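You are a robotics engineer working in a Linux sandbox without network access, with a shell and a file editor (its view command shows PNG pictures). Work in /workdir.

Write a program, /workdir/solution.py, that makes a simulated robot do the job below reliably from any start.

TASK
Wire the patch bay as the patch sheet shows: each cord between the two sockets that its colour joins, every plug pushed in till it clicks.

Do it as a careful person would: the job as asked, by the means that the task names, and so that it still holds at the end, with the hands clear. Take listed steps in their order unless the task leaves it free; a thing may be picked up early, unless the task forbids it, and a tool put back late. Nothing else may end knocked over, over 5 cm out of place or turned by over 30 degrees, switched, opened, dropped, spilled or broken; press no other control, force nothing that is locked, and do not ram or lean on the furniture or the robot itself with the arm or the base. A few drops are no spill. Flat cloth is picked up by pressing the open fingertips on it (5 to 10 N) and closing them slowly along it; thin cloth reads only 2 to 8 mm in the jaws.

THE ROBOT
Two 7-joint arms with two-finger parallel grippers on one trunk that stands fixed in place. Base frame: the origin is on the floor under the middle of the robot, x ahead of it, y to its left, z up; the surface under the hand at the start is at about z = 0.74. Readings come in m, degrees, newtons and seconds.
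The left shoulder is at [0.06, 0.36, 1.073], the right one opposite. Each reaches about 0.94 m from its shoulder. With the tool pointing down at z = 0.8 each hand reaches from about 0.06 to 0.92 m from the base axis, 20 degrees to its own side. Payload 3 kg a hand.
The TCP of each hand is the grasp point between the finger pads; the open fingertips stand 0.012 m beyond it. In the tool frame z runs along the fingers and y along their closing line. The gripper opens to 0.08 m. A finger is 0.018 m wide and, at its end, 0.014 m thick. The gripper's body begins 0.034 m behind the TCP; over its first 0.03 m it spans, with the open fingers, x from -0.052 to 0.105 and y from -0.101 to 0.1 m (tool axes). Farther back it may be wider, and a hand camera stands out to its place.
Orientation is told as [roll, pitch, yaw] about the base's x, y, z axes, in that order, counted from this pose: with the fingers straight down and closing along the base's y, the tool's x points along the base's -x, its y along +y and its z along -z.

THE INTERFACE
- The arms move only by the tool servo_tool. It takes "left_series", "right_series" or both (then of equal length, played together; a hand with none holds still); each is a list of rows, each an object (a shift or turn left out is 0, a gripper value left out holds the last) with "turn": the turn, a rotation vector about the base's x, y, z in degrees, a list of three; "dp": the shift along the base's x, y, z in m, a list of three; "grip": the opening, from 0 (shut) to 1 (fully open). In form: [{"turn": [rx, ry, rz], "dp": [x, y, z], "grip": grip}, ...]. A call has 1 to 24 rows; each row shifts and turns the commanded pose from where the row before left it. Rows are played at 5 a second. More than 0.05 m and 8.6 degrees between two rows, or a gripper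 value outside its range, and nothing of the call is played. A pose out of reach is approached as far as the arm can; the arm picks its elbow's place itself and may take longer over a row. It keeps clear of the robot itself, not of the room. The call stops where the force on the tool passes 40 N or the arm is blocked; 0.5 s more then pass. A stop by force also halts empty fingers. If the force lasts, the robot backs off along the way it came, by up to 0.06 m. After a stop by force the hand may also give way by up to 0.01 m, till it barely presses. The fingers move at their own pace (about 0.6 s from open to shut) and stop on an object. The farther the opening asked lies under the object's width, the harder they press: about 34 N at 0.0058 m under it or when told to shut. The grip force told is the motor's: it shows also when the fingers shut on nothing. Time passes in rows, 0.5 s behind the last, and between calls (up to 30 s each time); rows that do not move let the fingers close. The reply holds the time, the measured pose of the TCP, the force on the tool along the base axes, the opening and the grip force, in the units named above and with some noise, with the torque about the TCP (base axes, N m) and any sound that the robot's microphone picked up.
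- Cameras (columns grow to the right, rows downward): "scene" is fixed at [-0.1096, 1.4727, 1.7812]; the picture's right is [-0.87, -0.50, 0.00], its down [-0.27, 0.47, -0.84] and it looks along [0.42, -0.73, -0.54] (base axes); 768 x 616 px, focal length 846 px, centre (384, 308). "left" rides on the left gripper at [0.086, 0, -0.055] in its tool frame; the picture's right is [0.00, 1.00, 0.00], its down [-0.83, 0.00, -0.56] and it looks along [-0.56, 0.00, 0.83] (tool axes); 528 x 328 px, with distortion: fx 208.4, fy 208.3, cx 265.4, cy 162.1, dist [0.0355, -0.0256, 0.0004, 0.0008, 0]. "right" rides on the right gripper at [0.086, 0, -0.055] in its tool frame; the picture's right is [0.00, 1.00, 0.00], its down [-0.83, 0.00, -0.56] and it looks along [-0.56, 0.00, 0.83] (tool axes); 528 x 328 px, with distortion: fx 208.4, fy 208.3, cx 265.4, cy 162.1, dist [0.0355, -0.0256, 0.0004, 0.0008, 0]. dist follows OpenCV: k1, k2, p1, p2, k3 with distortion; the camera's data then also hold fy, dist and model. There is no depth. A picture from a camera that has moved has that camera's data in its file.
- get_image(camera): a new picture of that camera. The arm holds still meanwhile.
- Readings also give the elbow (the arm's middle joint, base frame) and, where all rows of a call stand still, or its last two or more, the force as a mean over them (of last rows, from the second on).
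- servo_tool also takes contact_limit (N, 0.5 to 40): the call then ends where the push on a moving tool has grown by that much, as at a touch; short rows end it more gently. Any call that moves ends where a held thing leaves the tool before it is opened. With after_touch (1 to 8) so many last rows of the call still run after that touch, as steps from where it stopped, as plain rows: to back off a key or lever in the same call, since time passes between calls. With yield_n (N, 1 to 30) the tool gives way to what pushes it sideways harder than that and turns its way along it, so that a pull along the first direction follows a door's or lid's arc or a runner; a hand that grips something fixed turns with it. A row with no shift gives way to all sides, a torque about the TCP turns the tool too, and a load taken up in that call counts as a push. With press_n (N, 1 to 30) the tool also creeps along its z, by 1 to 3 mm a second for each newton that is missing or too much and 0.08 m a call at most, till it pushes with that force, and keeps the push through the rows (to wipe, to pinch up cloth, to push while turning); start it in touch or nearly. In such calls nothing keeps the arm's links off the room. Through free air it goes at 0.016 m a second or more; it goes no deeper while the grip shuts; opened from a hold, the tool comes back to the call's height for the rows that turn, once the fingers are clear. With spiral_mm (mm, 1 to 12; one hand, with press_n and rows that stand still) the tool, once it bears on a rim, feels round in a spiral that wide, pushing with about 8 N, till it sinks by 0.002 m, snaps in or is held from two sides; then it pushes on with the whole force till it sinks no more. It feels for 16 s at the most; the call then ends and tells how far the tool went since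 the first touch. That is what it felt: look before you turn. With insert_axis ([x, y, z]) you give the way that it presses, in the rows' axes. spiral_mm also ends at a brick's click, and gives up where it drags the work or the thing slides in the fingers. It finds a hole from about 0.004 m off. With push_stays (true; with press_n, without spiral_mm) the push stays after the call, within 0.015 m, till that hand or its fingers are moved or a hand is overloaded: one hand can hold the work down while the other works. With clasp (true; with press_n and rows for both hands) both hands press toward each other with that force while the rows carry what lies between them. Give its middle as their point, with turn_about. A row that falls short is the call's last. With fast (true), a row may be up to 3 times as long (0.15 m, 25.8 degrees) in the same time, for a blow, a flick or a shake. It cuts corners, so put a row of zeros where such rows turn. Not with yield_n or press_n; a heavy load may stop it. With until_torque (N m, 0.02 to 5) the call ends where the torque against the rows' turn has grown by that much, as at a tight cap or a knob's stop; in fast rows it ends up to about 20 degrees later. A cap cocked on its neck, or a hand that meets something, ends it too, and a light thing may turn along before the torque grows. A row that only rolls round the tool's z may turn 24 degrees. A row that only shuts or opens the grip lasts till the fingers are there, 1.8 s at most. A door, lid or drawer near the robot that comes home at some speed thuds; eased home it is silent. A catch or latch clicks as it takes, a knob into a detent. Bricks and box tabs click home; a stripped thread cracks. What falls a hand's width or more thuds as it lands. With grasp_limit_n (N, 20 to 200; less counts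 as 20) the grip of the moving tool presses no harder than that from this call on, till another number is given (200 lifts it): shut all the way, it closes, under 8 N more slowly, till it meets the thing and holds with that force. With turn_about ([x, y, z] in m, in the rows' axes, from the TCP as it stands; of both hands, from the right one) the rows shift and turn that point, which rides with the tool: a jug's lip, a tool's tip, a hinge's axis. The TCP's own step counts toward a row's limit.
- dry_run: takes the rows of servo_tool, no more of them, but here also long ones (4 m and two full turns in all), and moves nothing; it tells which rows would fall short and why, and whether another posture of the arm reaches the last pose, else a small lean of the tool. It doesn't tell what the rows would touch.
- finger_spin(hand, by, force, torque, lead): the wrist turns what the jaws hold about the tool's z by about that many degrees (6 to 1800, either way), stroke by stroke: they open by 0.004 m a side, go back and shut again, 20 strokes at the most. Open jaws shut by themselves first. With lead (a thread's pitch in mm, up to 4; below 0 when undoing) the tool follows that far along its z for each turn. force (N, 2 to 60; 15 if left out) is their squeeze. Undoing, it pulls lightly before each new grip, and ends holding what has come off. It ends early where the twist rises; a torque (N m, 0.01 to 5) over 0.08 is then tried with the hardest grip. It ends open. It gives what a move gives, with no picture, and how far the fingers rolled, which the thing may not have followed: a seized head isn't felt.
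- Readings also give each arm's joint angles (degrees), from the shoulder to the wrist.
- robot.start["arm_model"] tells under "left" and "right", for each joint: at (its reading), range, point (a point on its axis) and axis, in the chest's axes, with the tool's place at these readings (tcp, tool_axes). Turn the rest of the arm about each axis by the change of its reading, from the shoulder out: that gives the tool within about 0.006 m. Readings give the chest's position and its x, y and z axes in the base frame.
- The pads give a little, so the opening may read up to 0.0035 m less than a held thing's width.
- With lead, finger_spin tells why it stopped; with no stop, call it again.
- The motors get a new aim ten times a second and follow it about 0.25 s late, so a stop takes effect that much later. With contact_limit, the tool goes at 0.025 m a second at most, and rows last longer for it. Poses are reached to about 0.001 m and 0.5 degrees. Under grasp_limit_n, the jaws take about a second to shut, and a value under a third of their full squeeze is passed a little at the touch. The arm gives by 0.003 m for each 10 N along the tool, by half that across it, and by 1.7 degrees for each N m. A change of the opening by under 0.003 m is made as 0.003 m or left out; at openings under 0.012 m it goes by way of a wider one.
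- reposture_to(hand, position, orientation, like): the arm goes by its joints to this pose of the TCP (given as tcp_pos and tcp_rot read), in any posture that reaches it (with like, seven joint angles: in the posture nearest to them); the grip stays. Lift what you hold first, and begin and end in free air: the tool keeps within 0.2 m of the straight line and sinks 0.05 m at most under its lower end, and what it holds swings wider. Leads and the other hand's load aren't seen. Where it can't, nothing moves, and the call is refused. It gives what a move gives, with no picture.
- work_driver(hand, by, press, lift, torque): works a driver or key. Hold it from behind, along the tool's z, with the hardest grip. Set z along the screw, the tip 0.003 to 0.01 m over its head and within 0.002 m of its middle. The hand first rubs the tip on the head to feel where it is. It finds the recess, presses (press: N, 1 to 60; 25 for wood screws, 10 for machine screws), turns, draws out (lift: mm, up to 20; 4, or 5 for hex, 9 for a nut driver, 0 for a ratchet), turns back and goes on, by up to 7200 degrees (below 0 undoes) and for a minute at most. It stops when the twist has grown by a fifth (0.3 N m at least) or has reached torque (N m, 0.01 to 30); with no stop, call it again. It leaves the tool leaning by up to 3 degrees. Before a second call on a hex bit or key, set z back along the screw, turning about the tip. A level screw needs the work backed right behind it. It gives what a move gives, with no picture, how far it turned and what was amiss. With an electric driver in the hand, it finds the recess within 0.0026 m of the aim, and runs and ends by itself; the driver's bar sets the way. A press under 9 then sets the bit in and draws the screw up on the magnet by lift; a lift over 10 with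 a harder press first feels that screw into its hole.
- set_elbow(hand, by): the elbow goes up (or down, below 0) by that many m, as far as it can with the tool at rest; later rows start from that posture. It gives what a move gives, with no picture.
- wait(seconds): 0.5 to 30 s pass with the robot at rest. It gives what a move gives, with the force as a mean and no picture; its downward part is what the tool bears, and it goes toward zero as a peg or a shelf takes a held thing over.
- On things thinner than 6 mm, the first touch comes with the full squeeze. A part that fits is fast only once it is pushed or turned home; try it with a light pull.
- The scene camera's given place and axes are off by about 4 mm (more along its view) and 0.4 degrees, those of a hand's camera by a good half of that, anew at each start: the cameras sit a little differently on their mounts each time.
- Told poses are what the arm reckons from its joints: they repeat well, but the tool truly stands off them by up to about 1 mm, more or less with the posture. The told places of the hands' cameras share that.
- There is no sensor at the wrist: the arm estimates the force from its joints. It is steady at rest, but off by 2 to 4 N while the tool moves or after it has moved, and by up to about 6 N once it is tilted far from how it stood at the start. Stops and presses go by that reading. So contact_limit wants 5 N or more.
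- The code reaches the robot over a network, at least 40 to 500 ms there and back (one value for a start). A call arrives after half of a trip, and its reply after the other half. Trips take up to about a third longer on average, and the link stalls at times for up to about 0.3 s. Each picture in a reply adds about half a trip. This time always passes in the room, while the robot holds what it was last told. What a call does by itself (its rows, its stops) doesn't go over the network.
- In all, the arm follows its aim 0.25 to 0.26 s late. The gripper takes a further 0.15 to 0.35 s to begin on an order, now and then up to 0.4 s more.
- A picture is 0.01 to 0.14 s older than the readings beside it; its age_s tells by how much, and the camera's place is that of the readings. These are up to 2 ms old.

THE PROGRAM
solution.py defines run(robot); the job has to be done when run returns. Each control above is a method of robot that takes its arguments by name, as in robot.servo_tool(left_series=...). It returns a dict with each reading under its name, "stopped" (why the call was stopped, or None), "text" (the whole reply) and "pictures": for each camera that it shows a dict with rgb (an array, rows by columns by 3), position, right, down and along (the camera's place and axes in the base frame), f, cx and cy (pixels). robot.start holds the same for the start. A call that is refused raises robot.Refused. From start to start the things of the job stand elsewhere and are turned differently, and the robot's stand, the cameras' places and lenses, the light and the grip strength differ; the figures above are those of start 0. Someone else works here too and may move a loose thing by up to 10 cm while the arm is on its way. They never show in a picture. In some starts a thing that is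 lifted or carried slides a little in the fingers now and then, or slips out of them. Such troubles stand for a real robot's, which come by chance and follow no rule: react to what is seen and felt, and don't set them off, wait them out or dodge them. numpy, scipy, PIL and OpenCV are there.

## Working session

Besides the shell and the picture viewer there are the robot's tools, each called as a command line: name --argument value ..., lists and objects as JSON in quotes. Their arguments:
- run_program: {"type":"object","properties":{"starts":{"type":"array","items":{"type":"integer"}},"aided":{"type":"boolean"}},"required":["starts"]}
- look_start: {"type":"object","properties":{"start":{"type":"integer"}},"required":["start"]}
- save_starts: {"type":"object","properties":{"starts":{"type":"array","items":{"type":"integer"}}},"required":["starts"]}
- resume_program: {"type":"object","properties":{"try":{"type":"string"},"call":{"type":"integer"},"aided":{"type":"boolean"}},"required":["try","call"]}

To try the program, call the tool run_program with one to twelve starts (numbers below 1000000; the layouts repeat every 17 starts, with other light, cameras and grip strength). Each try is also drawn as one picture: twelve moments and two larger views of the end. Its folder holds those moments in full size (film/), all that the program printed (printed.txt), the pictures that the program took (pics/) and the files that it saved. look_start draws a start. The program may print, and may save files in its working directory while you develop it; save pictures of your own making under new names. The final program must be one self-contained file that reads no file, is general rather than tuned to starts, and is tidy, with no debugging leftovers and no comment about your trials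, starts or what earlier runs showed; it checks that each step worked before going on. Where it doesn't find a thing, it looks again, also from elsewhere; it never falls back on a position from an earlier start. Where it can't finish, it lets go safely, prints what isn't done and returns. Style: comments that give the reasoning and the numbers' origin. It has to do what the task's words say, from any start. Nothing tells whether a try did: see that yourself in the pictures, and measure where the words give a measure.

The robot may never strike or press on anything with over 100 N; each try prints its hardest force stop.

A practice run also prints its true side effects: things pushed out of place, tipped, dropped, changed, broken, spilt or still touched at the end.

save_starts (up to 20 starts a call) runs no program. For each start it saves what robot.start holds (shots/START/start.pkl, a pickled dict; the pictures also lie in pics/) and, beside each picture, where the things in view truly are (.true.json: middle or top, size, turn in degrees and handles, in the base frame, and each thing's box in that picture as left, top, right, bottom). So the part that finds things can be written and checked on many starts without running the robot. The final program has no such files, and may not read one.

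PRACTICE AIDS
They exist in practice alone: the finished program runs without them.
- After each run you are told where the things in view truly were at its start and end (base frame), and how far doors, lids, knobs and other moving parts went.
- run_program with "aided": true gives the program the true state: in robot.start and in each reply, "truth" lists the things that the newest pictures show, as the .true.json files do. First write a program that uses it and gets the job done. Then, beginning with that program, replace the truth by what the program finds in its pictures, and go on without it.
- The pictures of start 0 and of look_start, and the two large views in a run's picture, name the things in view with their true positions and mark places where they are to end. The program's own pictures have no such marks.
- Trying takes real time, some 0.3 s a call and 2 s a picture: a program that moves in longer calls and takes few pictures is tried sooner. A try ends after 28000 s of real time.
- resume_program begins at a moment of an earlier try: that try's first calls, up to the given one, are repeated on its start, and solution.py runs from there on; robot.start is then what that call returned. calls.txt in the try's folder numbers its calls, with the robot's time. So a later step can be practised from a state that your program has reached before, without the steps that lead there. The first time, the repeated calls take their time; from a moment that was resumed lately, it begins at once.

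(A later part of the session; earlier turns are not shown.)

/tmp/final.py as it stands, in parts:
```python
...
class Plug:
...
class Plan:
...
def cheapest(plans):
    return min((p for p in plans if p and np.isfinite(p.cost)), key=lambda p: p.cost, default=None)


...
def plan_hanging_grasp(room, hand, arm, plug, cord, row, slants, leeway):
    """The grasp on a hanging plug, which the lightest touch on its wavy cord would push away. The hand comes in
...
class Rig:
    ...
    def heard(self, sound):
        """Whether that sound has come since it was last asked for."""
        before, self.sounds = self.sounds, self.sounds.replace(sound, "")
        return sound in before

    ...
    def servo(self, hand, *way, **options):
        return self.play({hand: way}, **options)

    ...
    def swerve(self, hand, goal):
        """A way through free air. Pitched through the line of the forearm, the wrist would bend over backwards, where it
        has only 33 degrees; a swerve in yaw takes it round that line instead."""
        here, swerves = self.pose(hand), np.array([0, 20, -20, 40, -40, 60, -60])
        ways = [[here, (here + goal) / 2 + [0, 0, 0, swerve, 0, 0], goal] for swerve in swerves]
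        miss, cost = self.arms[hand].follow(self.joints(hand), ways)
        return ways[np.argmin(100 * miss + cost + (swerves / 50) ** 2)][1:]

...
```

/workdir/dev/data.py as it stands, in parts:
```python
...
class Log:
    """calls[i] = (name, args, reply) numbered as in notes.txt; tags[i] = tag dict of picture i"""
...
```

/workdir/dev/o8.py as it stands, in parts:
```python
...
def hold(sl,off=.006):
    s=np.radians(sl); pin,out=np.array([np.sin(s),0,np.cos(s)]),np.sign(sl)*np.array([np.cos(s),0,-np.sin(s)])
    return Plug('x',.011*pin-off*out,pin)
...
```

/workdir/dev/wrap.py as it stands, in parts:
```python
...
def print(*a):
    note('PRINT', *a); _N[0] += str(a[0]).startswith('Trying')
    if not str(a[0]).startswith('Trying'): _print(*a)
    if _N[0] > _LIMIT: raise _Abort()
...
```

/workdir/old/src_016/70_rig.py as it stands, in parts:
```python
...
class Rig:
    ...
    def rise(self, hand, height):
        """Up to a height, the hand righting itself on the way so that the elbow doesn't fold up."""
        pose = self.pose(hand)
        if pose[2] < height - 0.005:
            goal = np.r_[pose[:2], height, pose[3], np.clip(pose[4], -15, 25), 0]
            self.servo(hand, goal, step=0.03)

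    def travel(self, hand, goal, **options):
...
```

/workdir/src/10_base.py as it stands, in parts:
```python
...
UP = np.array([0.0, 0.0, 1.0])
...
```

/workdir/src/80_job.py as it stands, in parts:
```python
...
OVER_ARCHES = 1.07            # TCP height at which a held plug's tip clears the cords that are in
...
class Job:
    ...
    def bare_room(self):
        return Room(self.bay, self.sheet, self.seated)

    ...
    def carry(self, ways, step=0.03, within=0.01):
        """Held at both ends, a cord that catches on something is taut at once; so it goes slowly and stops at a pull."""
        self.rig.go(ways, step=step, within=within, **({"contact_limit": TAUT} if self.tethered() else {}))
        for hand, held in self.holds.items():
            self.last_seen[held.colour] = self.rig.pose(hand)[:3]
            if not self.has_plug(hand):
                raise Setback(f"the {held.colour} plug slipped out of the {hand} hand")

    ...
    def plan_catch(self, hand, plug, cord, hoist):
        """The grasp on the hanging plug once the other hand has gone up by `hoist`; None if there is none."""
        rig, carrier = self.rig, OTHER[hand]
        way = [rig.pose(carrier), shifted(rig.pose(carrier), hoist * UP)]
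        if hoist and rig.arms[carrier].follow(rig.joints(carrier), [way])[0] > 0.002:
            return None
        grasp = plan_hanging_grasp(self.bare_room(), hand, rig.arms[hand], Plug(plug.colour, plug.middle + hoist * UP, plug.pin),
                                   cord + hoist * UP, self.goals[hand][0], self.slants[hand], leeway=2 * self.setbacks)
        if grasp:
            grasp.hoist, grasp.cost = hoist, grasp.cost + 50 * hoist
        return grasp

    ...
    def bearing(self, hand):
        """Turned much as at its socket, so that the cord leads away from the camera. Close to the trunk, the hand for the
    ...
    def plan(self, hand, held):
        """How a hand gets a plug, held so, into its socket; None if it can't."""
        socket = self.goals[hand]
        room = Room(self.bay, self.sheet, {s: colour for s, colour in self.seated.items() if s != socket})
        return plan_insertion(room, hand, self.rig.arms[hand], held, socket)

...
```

```bash
cd /workdir; ls -la --time-style=full-iso runs/030_start104 runs/030_start108 | head -30; for r in 030_start104 030_start108; do echo == $r; grep -E "PRINT|real| take " runs/$r/notes.txt | cut -c1-150; done
```

```text
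runs/030_start104:
total 59556
drwxr-xr-x   4 agent agent     4096 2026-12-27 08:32:26.838564692 +0000 .
drwxr-xr-x 151 agent agent     4096 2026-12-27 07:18:48.054353446 +0000 ..
-rw-r--r--   1 agent agent    21095 1970-01-01 00:00:00.000000000 +0000 calls.txt
drwxr-xr-x   2 agent agent     4096 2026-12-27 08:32:26.778564689 +0000 film
-rw-r--r--   1 agent agent  1325785 1970-01-01 00:00:00.000000000 +0000 film.png
-rw-r--r--   1 agent agent 59461747 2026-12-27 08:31:15.840991309 +0000 log.pkl
-rw-r--r--   1 agent agent    13777 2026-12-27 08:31:15.842561298 +0000 notes.txt
drwxr-xr-x   2 agent agent    20480 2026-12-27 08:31:11.660750240 +0000 pics
-rw-r--r--   1 agent agent       21 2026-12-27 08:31:15.842561298 +0000 printed.txt
-rw-r--r--   1 agent agent   113920 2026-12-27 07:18:44.648274117 +0000 solution.py

runs/030_start108:
total 72500
drwxr-xr-x   4 agent agent     4096 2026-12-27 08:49:48.942614511 +0000 .
drwxr-xr-x 151 agent agent     4096 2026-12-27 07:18:48.054353446 +0000 ..
-rw-r--r--   1 agent agent    23099 1970-01-01 00:00:00.000000000 +0000 calls.txt
drwxr-xr-x   2 agent agent     4096 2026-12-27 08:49:48.786614503 +0000 film
-rw-r--r--   1 agent agent  1280154 1970-01-01 00:00:00.000000000 +0000 film.png
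-rw-r--r--   1 agent agent 72759678 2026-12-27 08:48:29.127048423 +0000 log.pkl
-rw-r--r--   1 agent agent    15310 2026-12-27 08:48:29.130610695 +0000 notes.txt
drwxr-xr-x   2 agent agent    20480 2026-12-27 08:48:25.366037069 +0000 pics
-rw-r--r--   1 agent agent       21 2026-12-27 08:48:29.130610695 +0000 printed.txt
-rw-r--r--   1 agent agent   113920 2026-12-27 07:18:48.060379541 +0000 solution.py
== 030_start104
#56 t99 take right [156.3 76.1 -9.0] -74 0 2.05
#145 t299 take right [-77.6 68.0 -2.8] -66 0 3.37
#173 t396 PRINT Trying again: the blue plug slipped out of the left hand.
#201 t471 take left [-127.7 60.3 24.9] -66 0 3.44
#209 t494 PRINT Trying again: the blue plug slipped out of the left hand.
#227 t548 take left [-134.9 59.1 16.9] -66 0 3.32
#237 t569 PRINT Trying again: the right hand did not arrive (stopped in row 1 (left hand): the held thing left the tool; the commanded pose is now the
#257 t629 take left [-146.8 71.0 19.6] -66 0 3.1
#268 t663 PRINT Trying again: the right hand did not arrive (stopped in row 5 (left hand): the held thing left the tool; the commanded pose is now the
#286 t720 take left [-143.7 63.6 23.5] -66 0 3.38
#296 t747 PRINT Trying again: the right hand did not arrive (stopped in row 7 (right hand): the held thing left the tool; the commanded pose is now th
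#316 t804 PRINT Trying again: the blue cord hangs in the hand's way.
#337 t866 PRINT Trying again: the blue cord hangs in the hand's way.
#357 t922 PRINT Trying again: the blue cord hangs in the hand's way.
#378 t986 PRINT Trying again: the blue cord hangs in the hand's way.
#425 t1097 PRINT Trying again: the blue cord hangs in the hand's way.
#445 t1153 take right [-65.3 84.8 -36.2] -58 0.1 13.1
#533 t1374 take right [-73.7 69.1 1.4] -66 0 3.32
#608 t1566 take left [92.2 68.3 2.4] -66 0 3.27
#665 t1722 PRINT Trying again: the left hand did not arrive (stopped in row 5 (left hand): the held thing left the tool; the commanded pose is now the
#702 t1800 take right [165.9 74.7 0.8912] -74 0 2.08
#734 t1905 take left [66.6 66.2 -9.0] -74 0 1.34
#744 t1933 PRINT Trying again: the right hand did not arrive (stopped in row 6 (left hand): the held thing left the tool; the commanded pose is now th
#763 t1991 take left [83.0 66.3 -7.5] -74 0 2.23
#774 t2023 PRINT Trying again: the left hand did not arrive (stopped in row 2 (left hand): the held thing left the tool; the commanded pose is now the
#794 t2083 take left [74.5 71.1 -0.1752] -66 0 1.46
#861 t2265 take left [-157.9 73.5 7.4] -74 0 2.48
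#909 t2406 PRINT All cords are wired.
#909 t2406 real 4350 s
== 030_start108
#53 t105 take left [85.3 64.0 11.4] -66 0 3.21
#126 t310 PRINT Trying again: the blue cord hangs in the hand's way.
#147 t377 take right [-73.9 67.4 17.2] -66 0 5.52
#156 t400 PRINT Trying again: the blue plug slipped out of the right hand.
#178 t475 take right [-89.3 65.1 17.2] -66 0 9.15
#245 t672 take right [-90.7 68.9 -0.7364] -66 0 3.37
#363 t981 take left [81.0 66.5 6.6] -66 0 3.03
#373 t1008 PRINT Trying again: the right hand did not arrive (stopped in row 2 (left hand): the held thing left the tool; the commanded pose is now th
#394 t1076 take left [80.7 65.4 6.2] -66 0 2.77
#468 t1284 take right [161.7 76.3 -3.4] -74 0 2.32
#479 t1310 PRINT Trying again: the left hand did not arrive (stopped in row 2 (right hand): the held thing left the tool; the commanded pose is now th
#500 t1375 take right [159.8 75.4 -5.4] -74 0 2.27
#511 t1425 PRINT Trying again: the red plug slipped out of the left hand.
#531 t1500 take left [88.3 58.9 33.0] -58 0.05 8.74
#544 t1546 PRINT Trying again: the left hand did not arrive (stopped in row 4 (right hand): the held thing left the tool; the commanded pose is now th
#563 t1612 take right [162.3 75.9 -2.9] -58 0 3.2
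#572 t1644 PRINT Trying again: the left hand did not arrive (stopped in row 2 (right hand): the held thing left the tool; the commanded pose is now th
#590 t1704 take right [166.8 79.4 -29.3] -66 0 4.5
#603 t1745 PRINT Trying again: the left hand did not arrive (stopped in row 3 (left hand): the held thing left the tool; the commanded pose is now the
#622 t1803 PRINT Trying again: the red cord hangs in the hand's way.
#643 t1871 PRINT Trying again: the red plug was not seen hanging still.
#664 t1938 PRINT Trying again: the red cord hangs in the hand's way.
#687 t2014 PRINT Trying again: the red plug was not seen hanging still.
#734 t2142 PRINT Trying again: the red cord hangs in the hand's way.
#755 t2204 PRINT Trying again: the red cord hangs in the hand's way.
#776 t2271 PRINT Trying again: the red cord hangs in the hand's way.
#797 t2336 PRINT Trying again: the red cord hangs in the hand's way.
#847 t2473 take right [103.3 47.5 -51.4] -74 0 7.02
#916 t2669 take left [-163.9 77.0 1.1] -74 0 2.28
#927 t2711 PRINT Trying again: the orange plug slipped out of the left hand.
#946 t2782 take left [-153.8 78.1 -4.0] -74 0 2.36
#992 t2930 PRINT All cords are wired.
#992 t2930 real 5380 s
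```

```bash
cd /workdir; sed -n '/^#145 /,/^#316 /p' runs/030_start104/notes.txt | cut -c1-230; echo; sed -n '/^#468 /,/^#622 /p' runs/030_start108/notes.txt | cut -c1-230
```

```text
#145 t299 hanging (([-0.0213 6.5 -10.9], [-0.0273 0.0286 -0.9992], 0.749))
#145 t299 hanging (([-0.1292 6.5 -10.9], [-0.0265 0.0317 -0.9991], 0.749))
#145 t299 take right [-77.6 68.0 -2.8] -66 0 3.37
#151 t312 grip 0.0133
#158 t353 plan blue (0, 4) right -60 -66 True 2.78
#162 t358 peck [0.9000 -0.3000 -14.1] 0.996 [0.5000 0.0000 0.0000]
#165 t363 grip 0.0133
#167 t368   stop/sound None snap
#167 t368 push 0 -0.00495 (-4.7, -4.3, 19.4) None snap
#173 t396 PRINT Trying again: the blue plug slipped out of the left hand.
#183 t423 grip 0.0133
#185 t427   stop/sound None pop
#201 t471 hanging (([31.9 -9.9 -9.8], [0.0613 -0.2011 -0.9777], 0.579))
#201 t471 hanging (([32.0 -9.8 -10.1], [0.0486 -0.2174 -0.9749], 0.581))
#201 t471 take left [-127.7 60.3 24.9] -66 0 3.44
#206 t479 grip 0.0129
#209 t494 PRINT Trying again: the blue plug slipped out of the left hand.
#227 t548 hanging (([30.9 -27.1 -13.6], [0.0022 -0.1137 -0.9935], 0.606))
#227 t548 hanging (([31.2 -24.9 -12.9], [-0.0262 -0.2448 -0.9692], 0.588))
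#227 t548 take left [-134.9 59.1 16.9] -66 0 3.32
#234 t560 grip 0.0133
#237 t569   stop/sound stopped in row 1 (left hand): the held thing left the tool; the commanded pose is now the measured one None
#237 t569 short right [0.5594 -0.0679 1.1 -74.4 46.0 0.4000] [0.4598 -0.0999 1.1 -75.0 46.0 0.0000] [-24.4 7.2 44.4 118.3 47.6 62.2 68.9]
#237 t569 PRINT Trying again: the right hand did not arrive (stopped in row 1 (left hand): the held thing left the tool; the commanded pose is now the measured one).
#257 t629 hanging (([41.9 -4.8 -14.2], [0.1349 -0.0691 -0.9884], 0.51))
#257 t629 hanging (([42.0 -3.6 -13.1], [0.1222 -0.0879 -0.9886], 0.504))
#257 t629 take left [-146.8 71.0 19.6] -66 0 3.1
#262 t640 grip 0.0129
#268 t663   stop/sound stopped in row 5 (left hand): the held thing left the tool; the commanded pose is now the measured one thud
#268 t663 short right [0.5670 -0.1087 1.1 -61.7 45.9 -0.1000] [0.6402 -0.1145 1.1 -52.5 46.0 0.0000] [6.0 10.1 7.4 110.3 43.6 78.7 58.7]
#268 t663 PRINT Trying again: the right hand did not arrive (stopped in row 5 (left hand): the held thing left the tool; the commanded pose is now the measured one).
#286 t720 hanging (([36.5 -18.1 -13.7], [0.0205 -0.2377 -0.9711], 0.562))
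#286 t720 hanging (([36.0 -20.5 -14.5], [0.0561 -0.1069 -0.9927], 0.56))
#286 t720 take left [-143.7 63.6 23.5] -66 0 3.38
#293 t734 grip 0.0129
#296 t747   stop/sound stopped in row 7 (right hand): the held thing left the tool; the commanded pose is now the measured one thud
#296 t747 short right [0.4905 -0.0905 1.1 -74.6 46.0 0.4000] [0.4598 -0.0999 1.1 -75.0 46.0 0.0000] [1.7 -6.9 16.4 131.9 54.8 65.2 63.6]
#296 t747 PRINT Trying again: the right hand did not arrive (stopped in row 7 (right hand): the held thing left the tool; the commanded pose is now the measured one).
#316 t804 hanging (([-40.6 -2.1 8.0], [-0.5797 0.3630 -0.7295], 0.701))

#468 t1284 hanging (([10.7 -0.1171 -14.0], [0.0418 0.0073 -0.9991], 0.762))
#468 t1284 hanging (([10.6 -0.2526 -13.9], [0.0427 -0.0007 -0.9991], 0.755))
#468 t1284 take right [161.7 76.3 -3.4] -74 0 2.32
#476 t1299 grip 0.0133
#479 t1310   stop/sound stopped in row 2 (right hand): the held thing left the tool; the commanded pose is now the measured one None
#479 t1310 short left [0.5549 0.0944 1.1 75.6 66.1 0.5000] [0.4598 0.1251 1.1 75.0 66.0 0.0000] [-5.8 8.2 16.8 120.4 66.6 77.1 53.8]
#479 t1310 PRINT Trying again: the left hand did not arrive (stopped in row 2 (right hand): the held thing left the tool; the commanded pose is now the measured one).
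#500 t1375 hanging (([29.0 4.7 -17.7], [0.0276 0.0163 -0.9995], 0.688))
#500 t1375 hanging (([28.9 4.8 -17.7], [0.0335 0.0166 -0.9993], 0.701))
#500 t1375 take right [159.8 75.4 -5.4] -74 0 2.27
#505 t1386 grip 0.0133
#511 t1425 PRINT Trying again: the red plug slipped out of the left hand.
#531 t1500 hanging (([-11.0 -3.1 -0.4595], [-0.2864 0.0697 -0.9556], 0.767))
#531 t1500 hanging (([-10.9 -3.2 -0.5760], [-0.2864 0.0636 -0.9560], 0.779))
#531 t1500 take left [88.3 58.9 33.0] -58 0.05 8.74
#539 t1523 grip 0.0133
#544 t1546   stop/sound stopped in row 4 (right hand): the held thing left the tool; the commanded pose is now the measured one None
#544 t1546 short left [0.5371 0.1722 1.1 71.4 58.0 -0.2000] [0.6395 0.2344 1.1 67.5 58.0 0.0000] [-6.9 3.0 10.4 123.0 55.4 82.0 52.1]
#544 t1546 PRINT Trying again: the left hand did not arrive (stopped in row 4 (right hand): the held thing left the tool; the commanded pose is now the measured one).
#563 t1612 hanging (([32.1 31.5 -1.1], [0.2998 -0.0617 -0.9520], 0.65))
#563 t1612 hanging (([32.1 31.5 -1.2], [0.3019 -0.0744 -0.9504], 0.644))
#563 t1612 take right [162.3 75.9 -2.9] -58 0 3.2
#568 t1624 grip 0.0133
#572 t1644   stop/sound stopped in row 2 (right hand): the held thing left the tool; the commanded pose is now the measured one thud
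#572 t1644 short left [0.4985 0.1498 1.1 73.3 58.1 0.3000] [0.6395 0.2344 1.1 67.5 58.0 0.0000] [-10.8 -3.6 17.2 131.0 59.3 79.1 52.4]
#572 t1644 PRINT Trying again: the left hand did not arrive (stopped in row 2 (right hand): the held thing left the tool; the commanded pose is now the measured one).
#590 t1704 hanging (([20.3 41.7 -0.3664], [0.2205 0.1515 -0.9636], 0.726))
#590 t1704 hanging (([20.2 41.5 -0.1692], [0.2222 0.1536 -0.9628], 0.727))
#590 t1704 take right [166.8 79.4 -29.3] -66 0 4.5
#597 t1721 grip 0.0133
#603 t1745   stop/sound stopped in row 3 (left hand): the held thing left the tool; the commanded pose is now the measured one None
#603 t1745 short left [0.5114 0.1565 1.1 72.8 58.0 0.2000] [0.6395 0.2344 1.1 67.5 58.0 0.0000] [3.0 -1.3 2.6 128.6 57.7 79.5 52.5]
#603 t1745 PRINT Trying again: the left hand did not arrive (stopped in row 3 (left hand): the held thing left the tool; the commanded pose is now the measured one).
#622 t1803 hanging (([-41.6 6.3 -7.9], [-0.3035 -0.4338 -0.8484], 0.623))
```

```bash
cd /workdir; for r in runs/02[89]_* runs/030_*; do echo $r $(grep -cE "PRINT.*(slipped|left the tool)" $r/notes.txt) $(grep -c " take " $r/notes.txt) $(grep -c "PRINT Trying" $r/notes.txt) $(tail -1 $r/notes.txt); done
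```

```text
runs/028_start103 2 9 4 #687 t1877 real 3980 s
runs/028_start104 0 5 13 #716 t1860 real 4062 s
runs/028_start105 0 8 1 #605 t1506 real 3389 s
runs/028_start106 1 8 1 #510 t1474 real 3136 s
runs/028_start109 0 9 4 #665 t1630 real 3662 s
runs/028_start111 0 8 2 #594 t1429 real 3544 s
runs/028_start112 2 9 2 #577 t1415 real 3426 s
runs/028_start115 0 7 0 #488 t1296 real 3085 s
runs/028_start116 0 8 7 #615 t1639 real 3474 s
runs/028_start118 0 7 1 #547 t1486 real 3448 s
runs/028_start129 0 7 0 #494 t1213 real 2858 s
runs/028_start132 1 8 1 #557 t1478 real 3236 s
runs/029_start107 0 6 0 #516 t1252 real 2207 s
runs/029_start108 2 5 25 #993 t2845 real 4423 s
runs/029_start110 0 7 2 #569 t1383 real 2459 s
runs/029_start113 1 7 1 #487 t1356 real 2351 s
runs/029_start114 0 6 0 #453 t1289 real 2267 s
runs/029_start117 0 10 5 #677 t2051 real 3414 s
runs/029_start119 4 11 5 #721 t1843 real 3203 s
runs/029_start121 1 8 1 #513 t1476 real 2630 s
runs/029_start126 0 8 3 #557 t1462 real 2594 s
runs/029_start133 1 9 1 #562 t1493 real 2695 s
runs/029_start135 0 7 1 #586 t1520 real 2652 s
runs/029_start149 0 7 0 #519 t1382 real 2540 s
runs/030_start104 8 14 13 #909 t2406 real 4350 s
runs/030_start108 8 14 17 #992 t2930 real 5380 s
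```

```bash
cd /workdir/dev; cat > slips.py <<'E'
from data import *
for run,ids in (('030_start104',[173,209,237,268,296,665,744,774]),('030_start108',[156,373,479,511,544,572,603,927])):
    L=Log(run)
    for i in ids:
        print(run,i)
        for k in range(i-2,i+1):
            n,a,r=L.calls[k]
            if 'left_tcp_pos' in r:
                d=np.linalg.norm(np.array(r['left_tcp_pos'])-r['right_tcp_pos'])
                print('   ',k,n,'t%.0f'%r['time'],'rows',len(a.get('left_series',a.get('right_series',[]))),'d %.2f'%d,'FL',np.round(r['left_wrist_force']),'FR',np.round(r['right_wrist_force']),'w %.4f %.4f'%(r['left_gripper_width'],r['right_gripper_width']),'g',r['left_finger_force'],r['right_finger_force'],r.get('heard'))
E
python slips.py; grep PRINT ../runs/028_start104/notes.txt | cut -c1-120 | head; grep PRINT ../runs/029_start108/notes.txt | cut -c1-120 | head
```

```text
030_start104 173
    171 servo_tool t386 rows 12 d 0.71 FL [-0.  1. -2.] FR [ 2.  1. -0.] w 0.0129 0.0213 g 39.8 0.0 None
    172 servo_tool t391 rows 10 d 0.73 FL [ 0.  2. -2.] FR [ 2. -1. -0.] w 0.0129 0.0213 g 39.8 0.2 None
    173 servo_tool t396 rows 7 d 0.78 FL [-0.  2. -2.] FR [ 2. -2.  0.] w 0.0019 0.0213 g 40.0 0.1 None
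030_start104 209
    208 servo_tool t487 rows 14 d 0.27 FL [-0.  2. -1.] FR [0. 1. 0.] w 0.0129 0.0133 g 39.6 39.6 None
    209 servo_tool t494 rows 9 d 0.26 FL [ 1.  1. -1.] FR [ 2. -0. -3.] w 0.0023 0.0133 g 40.4 39.9 None
030_start104 237
    236 servo_tool t568 rows 12 d 0.27 FL [ 1.  1. -2.] FR [-0.  0. -1.] w 0.0129 0.0133 g 40.4 40.7 None
    237 servo_tool t569 rows 9 d 0.26 FL [ 0.  1. -2.] FR [ 2. -1. -3.] w 0.0000 0.0133 g 30.0 40.1 None
030_start104 268
    266 reposture_to t657 rows 0 d 0.26 FL [ 0.  1. -1.] FR [-1. -2. -0.] w 0.0129 0.0133 g 39.9 40.4 None
    267 reposture_to t658 rows 0 d 0.26 FL [-0.  1. -0.] FR [-1. -1. -1.] w 0.0129 0.0133 g 40.3 40.2 None
    268 servo_tool t663 rows 7 d 0.22 FL [-1.  1. -1.] FR [-0. -1. -1.] w 0.0000 0.0133 g 27.0 40.4 thud
030_start104 296
    295 servo_tool t742 rows 14 d 0.27 FL [-0.  0. -2.] FR [-0.  0. -1.] w 0.0129 0.0133 g 40.0 39.9 None
    296 servo_tool t747 rows 9 d 0.25 FL [-0.  2. -2.] FR [ 1. -1. -1.] w 0.0129 0.0000 g 40.1 29.3 thud
030_start104 665
    663 servo_tool t1720 rows 1 d 1.08 FL [-1.  1. -1.] FR [ 1. -0. -2.] w 0.0046 0.0209 g 39.8 0.0 None
    665 servo_tool t1722 rows 5 d 1.06 FL [-0.  0. -2.] FR [ 1. -0. -2.] w 0.0000 0.0209 g 28.4 0.0 None
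030_start104 744
    742 servo_tool t1924 rows 3 d 0.37 FL [ 1. -1. -1.] FR [ 1. -1. -2.] w 0.0129 0.0129 g 39.9 40.4 None
    743 servo_tool t1928 rows 6 d 0.29 FL [ 0.  0. -1.] FR [-2.  1. -2.] w 0.0129 0.0129 g 39.6 40.0 None
    744 servo_tool t1933 rows 10 d 0.23 FL [-0. -1. -1.] FR [-2. -1.  1.] w 0.0000 0.0129 g 31.5 39.7 thud
030_start104 774
    772 servo_tool t2013 rows 6 d 0.29 FL [ 2. -0. -0.] FR [-1. -1. -1.] w 0.0129 0.0129 g 40.2 39.6 None
    773 servo_tool t2021 rows 8 d 0.26 FL [ 1. -0. -2.] FR [-2. -2.  2.] w 0.0129 0.0129 g 39.9 39.6 None
    774 servo_tool t2023 rows 10 d 0.25 FL [1. 0. 0.] FR [-0. -5.  2.] w 0.0000 0.0129 g 31.1 39.8 thud
030_start108 156
    155 servo_tool t395 rows 3 d 0.35 FL [ 2.  3. -1.] FR [ 1. -4. -1.] w 0.0129 0.0129 g 28.2 28.0 None
    156 servo_tool t400 rows 4 d 0.29 FL [1. 2. 1.] FR [-1. -2. -2.] w 0.0129 0.0034 g 28.5 28.4 None
030_start108 373
    371 servo_tool t1001 rows 3 d 0.37 FL [ 0.  3. -0.] FR [ 0. -1. -1.] w 0.0133 0.0129 g 28.5 27.9 None
    372 servo_tool t1006 rows 6 d 0.29 FL [-1.  3.  1.] FR [ 0. -1.  0.] w 0.0133 0.0129 g 27.8 28.1 None
    373 servo_tool t1008 rows 10 d 0.26 FL [0. 2. 0.] FR [ 1.  1. -1.] w 0.0000 0.0129 g 22.1 28.1 None
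030_start108 479
    478 servo_tool t1308 rows 12 d 0.27 FL [0. 4. 0.] FR [-0. -2. -2.] w 0.0129 0.0133 g 28.4 27.8 None
    479 servo_tool t1310 rows 9 d 0.26 FL [ 0.  5. -0.] FR [-1. -3. -2.] w 0.0129 0.0000 g 27.6 22.2 None
030_start108 511
    509 reposture_to t1403 rows 0 d 0.26 FL [-1.  4.  0.] FR [ 0. -3. -1.] w 0.0133 0.0133 g 28.0 28.2 None
    510 servo_tool t1415 rows 9 d 0.22 FL [1. 5. 0.] FR [ 0. -2. -2.] w 0.0133 0.0133 g 27.9 27.8 None
    511 servo_tool t1425 rows 9 d 0.27 FL [-2.  4. -1.] FR [-0. -2. -1.] w 0.0034 0.0133 g 28.3 27.5 None
030_start108 544
    542 servo_tool t1532 rows 8 d 0.29 FL [ 1.  3. -0.] FR [ 0. -1.  1.] w 0.0133 0.0133 g 27.9 28.1 None
    543 servo_tool t1541 rows 10 d 0.26 FL [ 1.  2. -1.] FR [-0. -2. -2.] w 0.0133 0.0133 g 28.0 27.9 None
    544 servo_tool t1546 rows 9 d 0.22 FL [ 1.  4. -0.] FR [ 0. -1. -1.] w 0.0133 0.0000 g 28.0 21.8 None
030_start108 572
    570 servo_tool t1633 rows 14 d 0.27 FL [-0.  4.  0.] FR [-1. -1. -5.] w 0.0133 0.0133 g 28.0 28.1 None
    571 servo_tool t1641 rows 9 d 0.26 FL [2. 3. 2.] FR [-1. -2. -3.] w 0.0133 0.0133 g 28.0 27.9 None
    572 servo_tool t1644 rows 9 d 0.24 FL [-1.  3.  0.] FR [-0. -2. -2.] w 0.0133 0.0000 g 27.4 21.6 thud
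030_start108 603
    601 reposture_to t1739 rows 0 d 0.26 FL [0. 4. 2.] FR [ 0. -3. -3.] w 0.0133 0.0133 g 28.0 28.0 None
    602 reposture_to t1741 rows 0 d 0.26 FL [-1.  5.  1.] FR [ 1.  0. -1.] w 0.0133 0.0133 g 27.6 27.7 None
    603 servo_tool t1745 rows 9 d 0.23 FL [-1.  2. -1.] FR [ 0. -1. -1.] w 0.0000 0.0133 g 21.4 28.6 None
030_start108 927
    925 servo_tool t2698 rows 9 d 0.26 FL [1. 3. 1.] FR [ 3. -1. -3.] w 0.0133 0.0129 g 27.4 28.1 None
    926 reposture_to t2700 rows 0 d 0.26 FL [-1.  1.  2.] FR [ 1. -2. -3.] w 0.0000 0.0129 g 21.5 27.4 thud
    927 servo_tool t2711 rows 9 d 0.22 FL [-1.  3.  1.] FR [ 2. -2. -3.] w 0.0000 0.0129 g 22.0 27.9 None
#159 t336 PRINT Trying again: the blue plug was not seen hanging still.
#417 t1016 PRINT Trying again: the left hand missed the yellow plug.
#440 t1098 PRINT Trying again: the yellow plug was not seen hanging still.
#461 t1158 PRINT Trying again: the yellow plug was not seen hanging still.
#523 t1320 PRINT Trying again: the right hand did not arrive (stopped in row 7 (right hand): the force on the tool chang
#542 t1380 PRINT Trying again: the yellow cord hangs in the hand's way.
#563 t1437 PRINT Trying again: the yellow cord hangs in the hand's way.
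#584 t1499 PRINT Trying again: the yellow cord hangs in the hand's way.
#605 t1559 PRINT Trying again: the yellow cord hangs in the hand's way.
#653 t1680 PRINT Trying again: the yellow cord hangs in the hand's way.
#140 t340 PRINT Trying again: the blue cord hangs in the hand's way.
#299 t790 PRINT Trying again: the left hand did not arrive (stopped in row 11 (left hand): the held thing left the tool;
#328 t868 PRINT Trying again: the white plug was not seen hanging still.
#360 t964 PRINT Trying again: the right hand did not arrive (stopped in row 3 (right hand): the held thing left the tool
#380 t1030 PRINT Trying again: the white cord hangs in the hand's way.
#401 t1095 PRINT Trying again: the white cord hangs in the hand's way.
#421 t1156 PRINT Trying again: the white cord hangs in the hand's way.
#442 t1223 PRINT Trying again: the white cord hangs in the hand's way.
#493 t1360 PRINT Trying again: the white plug was not seen hanging still.
#514 t1426 PRINT Trying again: the white plug was not seen hanging still.
```

```bash
cd /workdir; python dev/final.py; wc solution.py; awk 'length>128{print FILENAME": "FNR": "length": "$0}' solution.py; grep -niE "#.*(trial|practice|earlier|debug|start [0-9]|runs|truth|tried|was seen|measured)" solution.py; sed -n 1,66p solution.py; grep -nE "note\(|peek\(|scene\(|open\(|pickle" solution.py; cat dev/final.py
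```

```text
unused []
undefined ['Rotation', 'contextlib', 'cv2', 'itertools', 'ndimage', 'np', 'optimize', 'refusal', 'setback']
1976 lines; over 130: [1051, 1261, 1880, 1904] over 120: 49
  1976  13486 108418 solution.py
solution.py: 1051: 131:     plan = cheapest(Plan(hand, pose, c, socket=socket, regrip=regrip) for regrip in costs for pose, c in zip(poses, costs[regrip]))
solution.py: 1235: 130:             return self.servo(hand, *self.swerve(hand, np.r_[pose[:2], height, pose[3], np.clip(pose[4], -15, 25), 0]), **options)
solution.py: 1261: 135:                 self.call("reposture_to", hand=hand, position=pose[:3].tolist(), orientation=pose[:2:-1].tolist(), like=plain.tolist())
solution.py: 1626: 129:         grasp = plan_hanging_grasp(self.bare_room(), hand, rig.arms[hand], Plug(plug.colour, plug.middle + hoist * UP, plug.pin),
solution.py: 1880: 133:         self.carry({hand: self.rig.swerve(hand, np.r_[insertion.pose[:2], OVER_ARCHES, self.bearing(hand)])}, step=0.02, within=0.03)
solution.py: 1904: 131:         plans = {hand: hand not in self.doubted and self.plan(hand, self.holds[hand]) for hand in self.goals if hand in self.holds}
156:PITCH, ROW_GAP = 0.043, 0.056                 # socket spacing, measured in pictures like all sizes here
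1008:        # Plumb runs through the camera at a pitch of 54 degrees, and behind it at less, unless a roll takes it aside.
1014:        # At the least slant the cord runs up right by the camera; a hand pitched much less pushes the plug away.
1319:        self.tangles = 0          # how often another cord was seen to hang on the held one
1583:        # What has failed is tried differently: steps of the golden ratio never repeat themselves.
import contextlib
import itertools

import cv2
import numpy as np
from scipy import ndimage, optimize
from scipy.spatial.transform import Rotation

# ---------------------------------------------------------------------------
# Geometry
# ---------------------------------------------------------------------------

UP = np.array([0.0, 0.0, 1.0])
FINGERS_DOWN = np.diag([-1.0, 1.0, -1.0])     # the tool's axes at roll = pitch = yaw = 0
SIDE = {"left": 1, "right": -1}               # sign of y on each hand's own side
OTHER = {"left": "right", "right": "left"}
MID_YAW = {"left": -78, "right": 78}          # the wrists turn about 165 degrees either way from here
YAW_SEAM = {"left": 120, "right": 240}        # out of their reach: there the count of the yaw jumps by a full turn
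CAMERA_AT = np.array([0.086, 0.0, -0.055])    # hand camera in the tool frame (data sheet)
CAMERA_ALONG = np.array([-0.56, 0.0, 0.83])
FULL_OPENING = 0.08
TABLE = 0.74


def unit(v):
    v = np.asarray(v, float)
    return v / np.maximum(np.linalg.norm(v, axis=-1, keepdims=True), 1e-12)


def turn(axis, degrees):
    return Rotation.from_rotvec(unit(axis) * np.radians(degrees)).as_matrix()


def tool_axes(angles):
    """Tool orientation for (yaw, pitch, roll); a positive pitch lifts the camera and leans the hand away from it."""
    return Rotation.from_euler("ZYX", angles, degrees=True).as_matrix() @ FINGERS_DOWN


def wrist_range(hand, yaws):
    """Yaws counted the way that the wrist turns."""
    return YAW_SEAM[hand] - (YAW_SEAM[hand] - np.asarray(yaws, float)) % 360


def as_pose(hand, position, axes):
    """[x, y, z, yaw, pitch, roll]"""
    angles = Rotation.from_matrix(axes @ FINGERS_DOWN).as_euler("ZYX", degrees=True)
    angles[..., 0] = wrist_range(hand, angles[..., 0])
    return np.concatenate([position, angles], -1)


def shifted(pose, by):
    return pose + np.concatenate([by, np.zeros_like(by)], -1)


def grid(*axes):
    return np.stack(np.meshgrid(*axes, indexing="ij"), -1)


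def tool_pose(reply, hand):
    axes = Rotation.from_euler("xyz", reply[hand + "_tcp_rot"], degrees=True).as_matrix()
    return np.array(reply[hand + "_tcp_pos"], float), axes @ FINGERS_DOWN


# ---------------------------------------------------------------------------
# Pictures
# ---------------------------------------------------------------------------
"""solution.py without the development lines"""
import ast, glob, re, sys, builtins
lines=''.join(open(f).read() for f in sorted(glob.glob('/workdir/src/*.py')) if 'dev' not in f).splitlines(True)
dev=re.compile(r'^\s*((if .*: |else: )?note\(|peek\(|scene\()|# dev$')
text=''.join(l for l in lines if not dev.search(l.rstrip('\n')))
tree=ast.parse(text)
open(sys.argv[1] if len(sys.argv)>1 else '/workdir/solution.py','w').write(text)
loads={n.id for n in ast.walk(tree) if isinstance(n,ast.Name) and isinstance(n.ctx,ast.Load)}|{n.attr for n in ast.walk(tree) if isinstance(n,ast.Attribute) and isinstance(n.ctx,ast.Load)}
stores={n.id for n in ast.walk(tree) if isinstance(n,ast.Name) and isinstance(n.ctx,ast.Store)}|{n.name for n in ast.walk(tree) if isinstance(n,(ast.FunctionDef,ast.ClassDef))}|{n.attr for n in ast.walk(tree) if isinstance(n,ast.Attribute) and isinstance(n.ctx,ast.Store)}
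args={a.arg for n in ast.walk(tree) if isinstance(n,ast.arguments) for a in n.args+[x for x in (n.vararg,n.kwarg) if x]+n.kwonlyargs}
print('unused',sorted(stores-loads-{'_','run','__init__'}))
print('undefined',sorted({n.id for n in ast.walk(tree) if isinstance(n,ast.Name)}-stores-args-set(dir(builtins))))
for f in ast.walk(tree):
    if isinstance(f,ast.FunctionDef):
        N=[n for n in ast.walk(f) if isinstance(n,ast.Name)]
        u=({n.id for n in N if isinstance(n.ctx,ast.Store)}|{a.arg for a in f.args.args})-{n.id for n in N if isinstance(n.ctx,ast.Load)}-{'_','self'}
        if u: print('unused in',f.name,u)
print(len(text.splitlines()),'lines; over 130:',[i+1 for i,l in enumerate(text.splitlines()) if len(l)>130], 'over 120:',sum(len(l)>120 for l in text.splitlines()))
```

```bash
cd /workdir; python - <<'E'
def sub(p,a,b):
    s=open(p).read(); assert s.count(a)==1,(p,a); open(p,'w').write(s.replace(a,b))
sub('src/10_base.py','import contextlib\n','''"""Wire the patch bay as its patch sheet shows.

The hand cameras find the bay and read the sheet. Then, cord by cord: one hand picks a plug off the table, the other takes
the plug that hangs below it, and each in turn feels for its socket and pushes till the click is heard. A step that fails
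raises a Setback, after which the job looks again and goes on from what the hands still hold.

Lengths are in m, angles in degrees, forces in N; places are in the base frame unless said otherwise.
"""
import contextlib
''')
sub('src/60_plan.py','''    plan = cheapest(Plan(hand, pose, c, socket=socket, regrip=regrip) for regrip in costs for pose, c in zip(poses, costs[regrip]))
''','''    plan = cheapest(Plan(hand, pose, c, socket=socket, regrip=regrip)
                    for regrip in costs for pose, c in zip(poses, costs[regrip]))
''')
sub('src/70_rig.py','''            return self.servo(hand, *self.swerve(hand, np.r_[pose[:2], height, pose[3], np.clip(pose[4], -15, 25), 0]), **options)
''','''            goal = np.r_[pose[:2], height, pose[3], np.clip(pose[4], -15, 25), 0]
            return self.servo(hand, *self.swerve(hand, goal), **options)
''')
sub('src/70_rig.py','''position=pose[:3].tolist(), orientation=pose[:2:-1].tolist(), like=plain.tolist())
''','''position=pose[:3].tolist(), orientation=pose[:2:-1].tolist(),
                          like=plain.tolist())
''')
sub('src/80_job.py','''        grasp = plan_hanging_grasp(self.bare_room(), hand, rig.arms[hand], Plug(plug.colour, plug.middle + hoist * UP, plug.pin),
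                                   cord + hoist * UP, self.goals[hand][0], self.slants[hand], leeway=2 * self.setbacks)
''','''        plug, cord = Plug(plug.colour, plug.middle + hoist * UP, plug.pin), cord + hoist * UP
        grasp = plan_hanging_grasp(self.bare_room(), hand, rig.arms[hand], plug, cord, self.goals[hand][0], self.slants[hand],
                                   leeway=2 * self.setbacks)
''')
sub('src/80_job.py','''            grasp.hoist, grasp.cost = hoist, grasp.cost + 50 * hoist
''','''            grasp.hoist, grasp.cost = hoist, grasp.cost + 50 * hoist          # lifted only at need: it may start to swing
''')
sub('src/80_job.py','''        self.carry({hand: self.rig.swerve(hand, np.r_[insertion.pose[:2], OVER_ARCHES, self.bearing(hand)])}, step=0.02, within=0.03)
''','''        over = np.r_[insertion.pose[:2], OVER_ARCHES, self.bearing(hand)]
        self.carry({hand: self.rig.swerve(hand, over)}, step=0.02, within=0.03)
''')
sub('src/80_job.py','''        plans = {hand: hand not in self.doubted and self.plan(hand, self.holds[hand]) for hand in self.goals if hand in self.holds}
''','''        plans = {hand: hand not in self.doubted and self.plan(hand, self.holds[hand])
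                 for hand in self.goals if hand in self.holds}
''')
sub('src/80_job.py','# What has failed is tried differently: steps of the golden ratio never repeat themselves.','# After a setback it hangs differently: steps of the golden ratio never repeat themselves.')
E
cat dev/fall.sh; cat dev/build.sh; python dev/final.py; python -c "
import importlib.util as u; s=u.spec_from_file_location('s','/workdir/solution.py'); m=u.module_from_spec(s); s.loader.exec_module(m); print(m.run)"
```

```text
#!/bin/bash
cd /workdir; export OMP_NUM_THREADS=1
(timeout 570 python dev/fake.py "$@" 0 1 2 3 4 5 6 7 8 > /tmp/a.txt 2>&1 & timeout 570 python dev/fake.py "$@" 9 10 11 12 13 14 15 16 > /tmp/b.txt 2>&1; wait); cat /tmp/a.txt /tmp/b.txt > /tmp/ab.txt
#!/bin/bash
cd /workdir; cat src/*.py dev/wrap.py > solution.py; python -c "import ast;ast.parse(open('solution.py').read())"; wc -l solution.py
unused []
undefined ['Rotation', 'contextlib', 'cv2', 'itertools', 'ndimage', 'np', 'optimize', 'refusal', 'setback']
1990 lines; over 130: [] over 120: 47
<function run at 0x7fc09e1c94e0>
```

```bash
cd /workdir; grep -n "source\|exec" dev/fake.py | head; sed 's/G *= *source()/G={}; exec(compile(open("\/workdir\/solution.py").read(),"sol","exec"),G)/' dev/fake.py > dev/fake_t.py; diff dev/fake.py dev/fake_t.py; export OMP_NUM_THREADS=1; (timeout 200 python dev/fake_t.py -f 0.12 3 5 > /tmp/a.txt 2>&1 & LACE=0.35 timeout 200 python dev/fake_t.py -f 0.12 9 14 > /tmp/b.txt 2>&1; wait); grep -hE "wired|Traceback|Error|^==" /tmp/a.txt /tmp/b.txt
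```

```text
8:G=source(); globals().update({k:v for k,v in G.items() if not k.startswith('__')})
8c8
< G=source(); globals().update({k:v for k,v in G.items() if not k.startswith('__')})
---
> G={}; exec(compile(open("/workdir/solution.py").read(),"sol","exec"),G); globals().update({k:v for k,v in G.items() if not k.startswith('__')})
    907 orange All cords are wired.
== 3: calls 907 sim 3431 cpu 62
    608 orange All cords are wired.
== 5: calls 608 sim 2156 cpu 40
    694 orange All cords are wired.
== 9: calls 694 sim 2485 cpu 44
    733 orange All cords are wired.
== 14: calls 733 sim 2617 cpu 47
```

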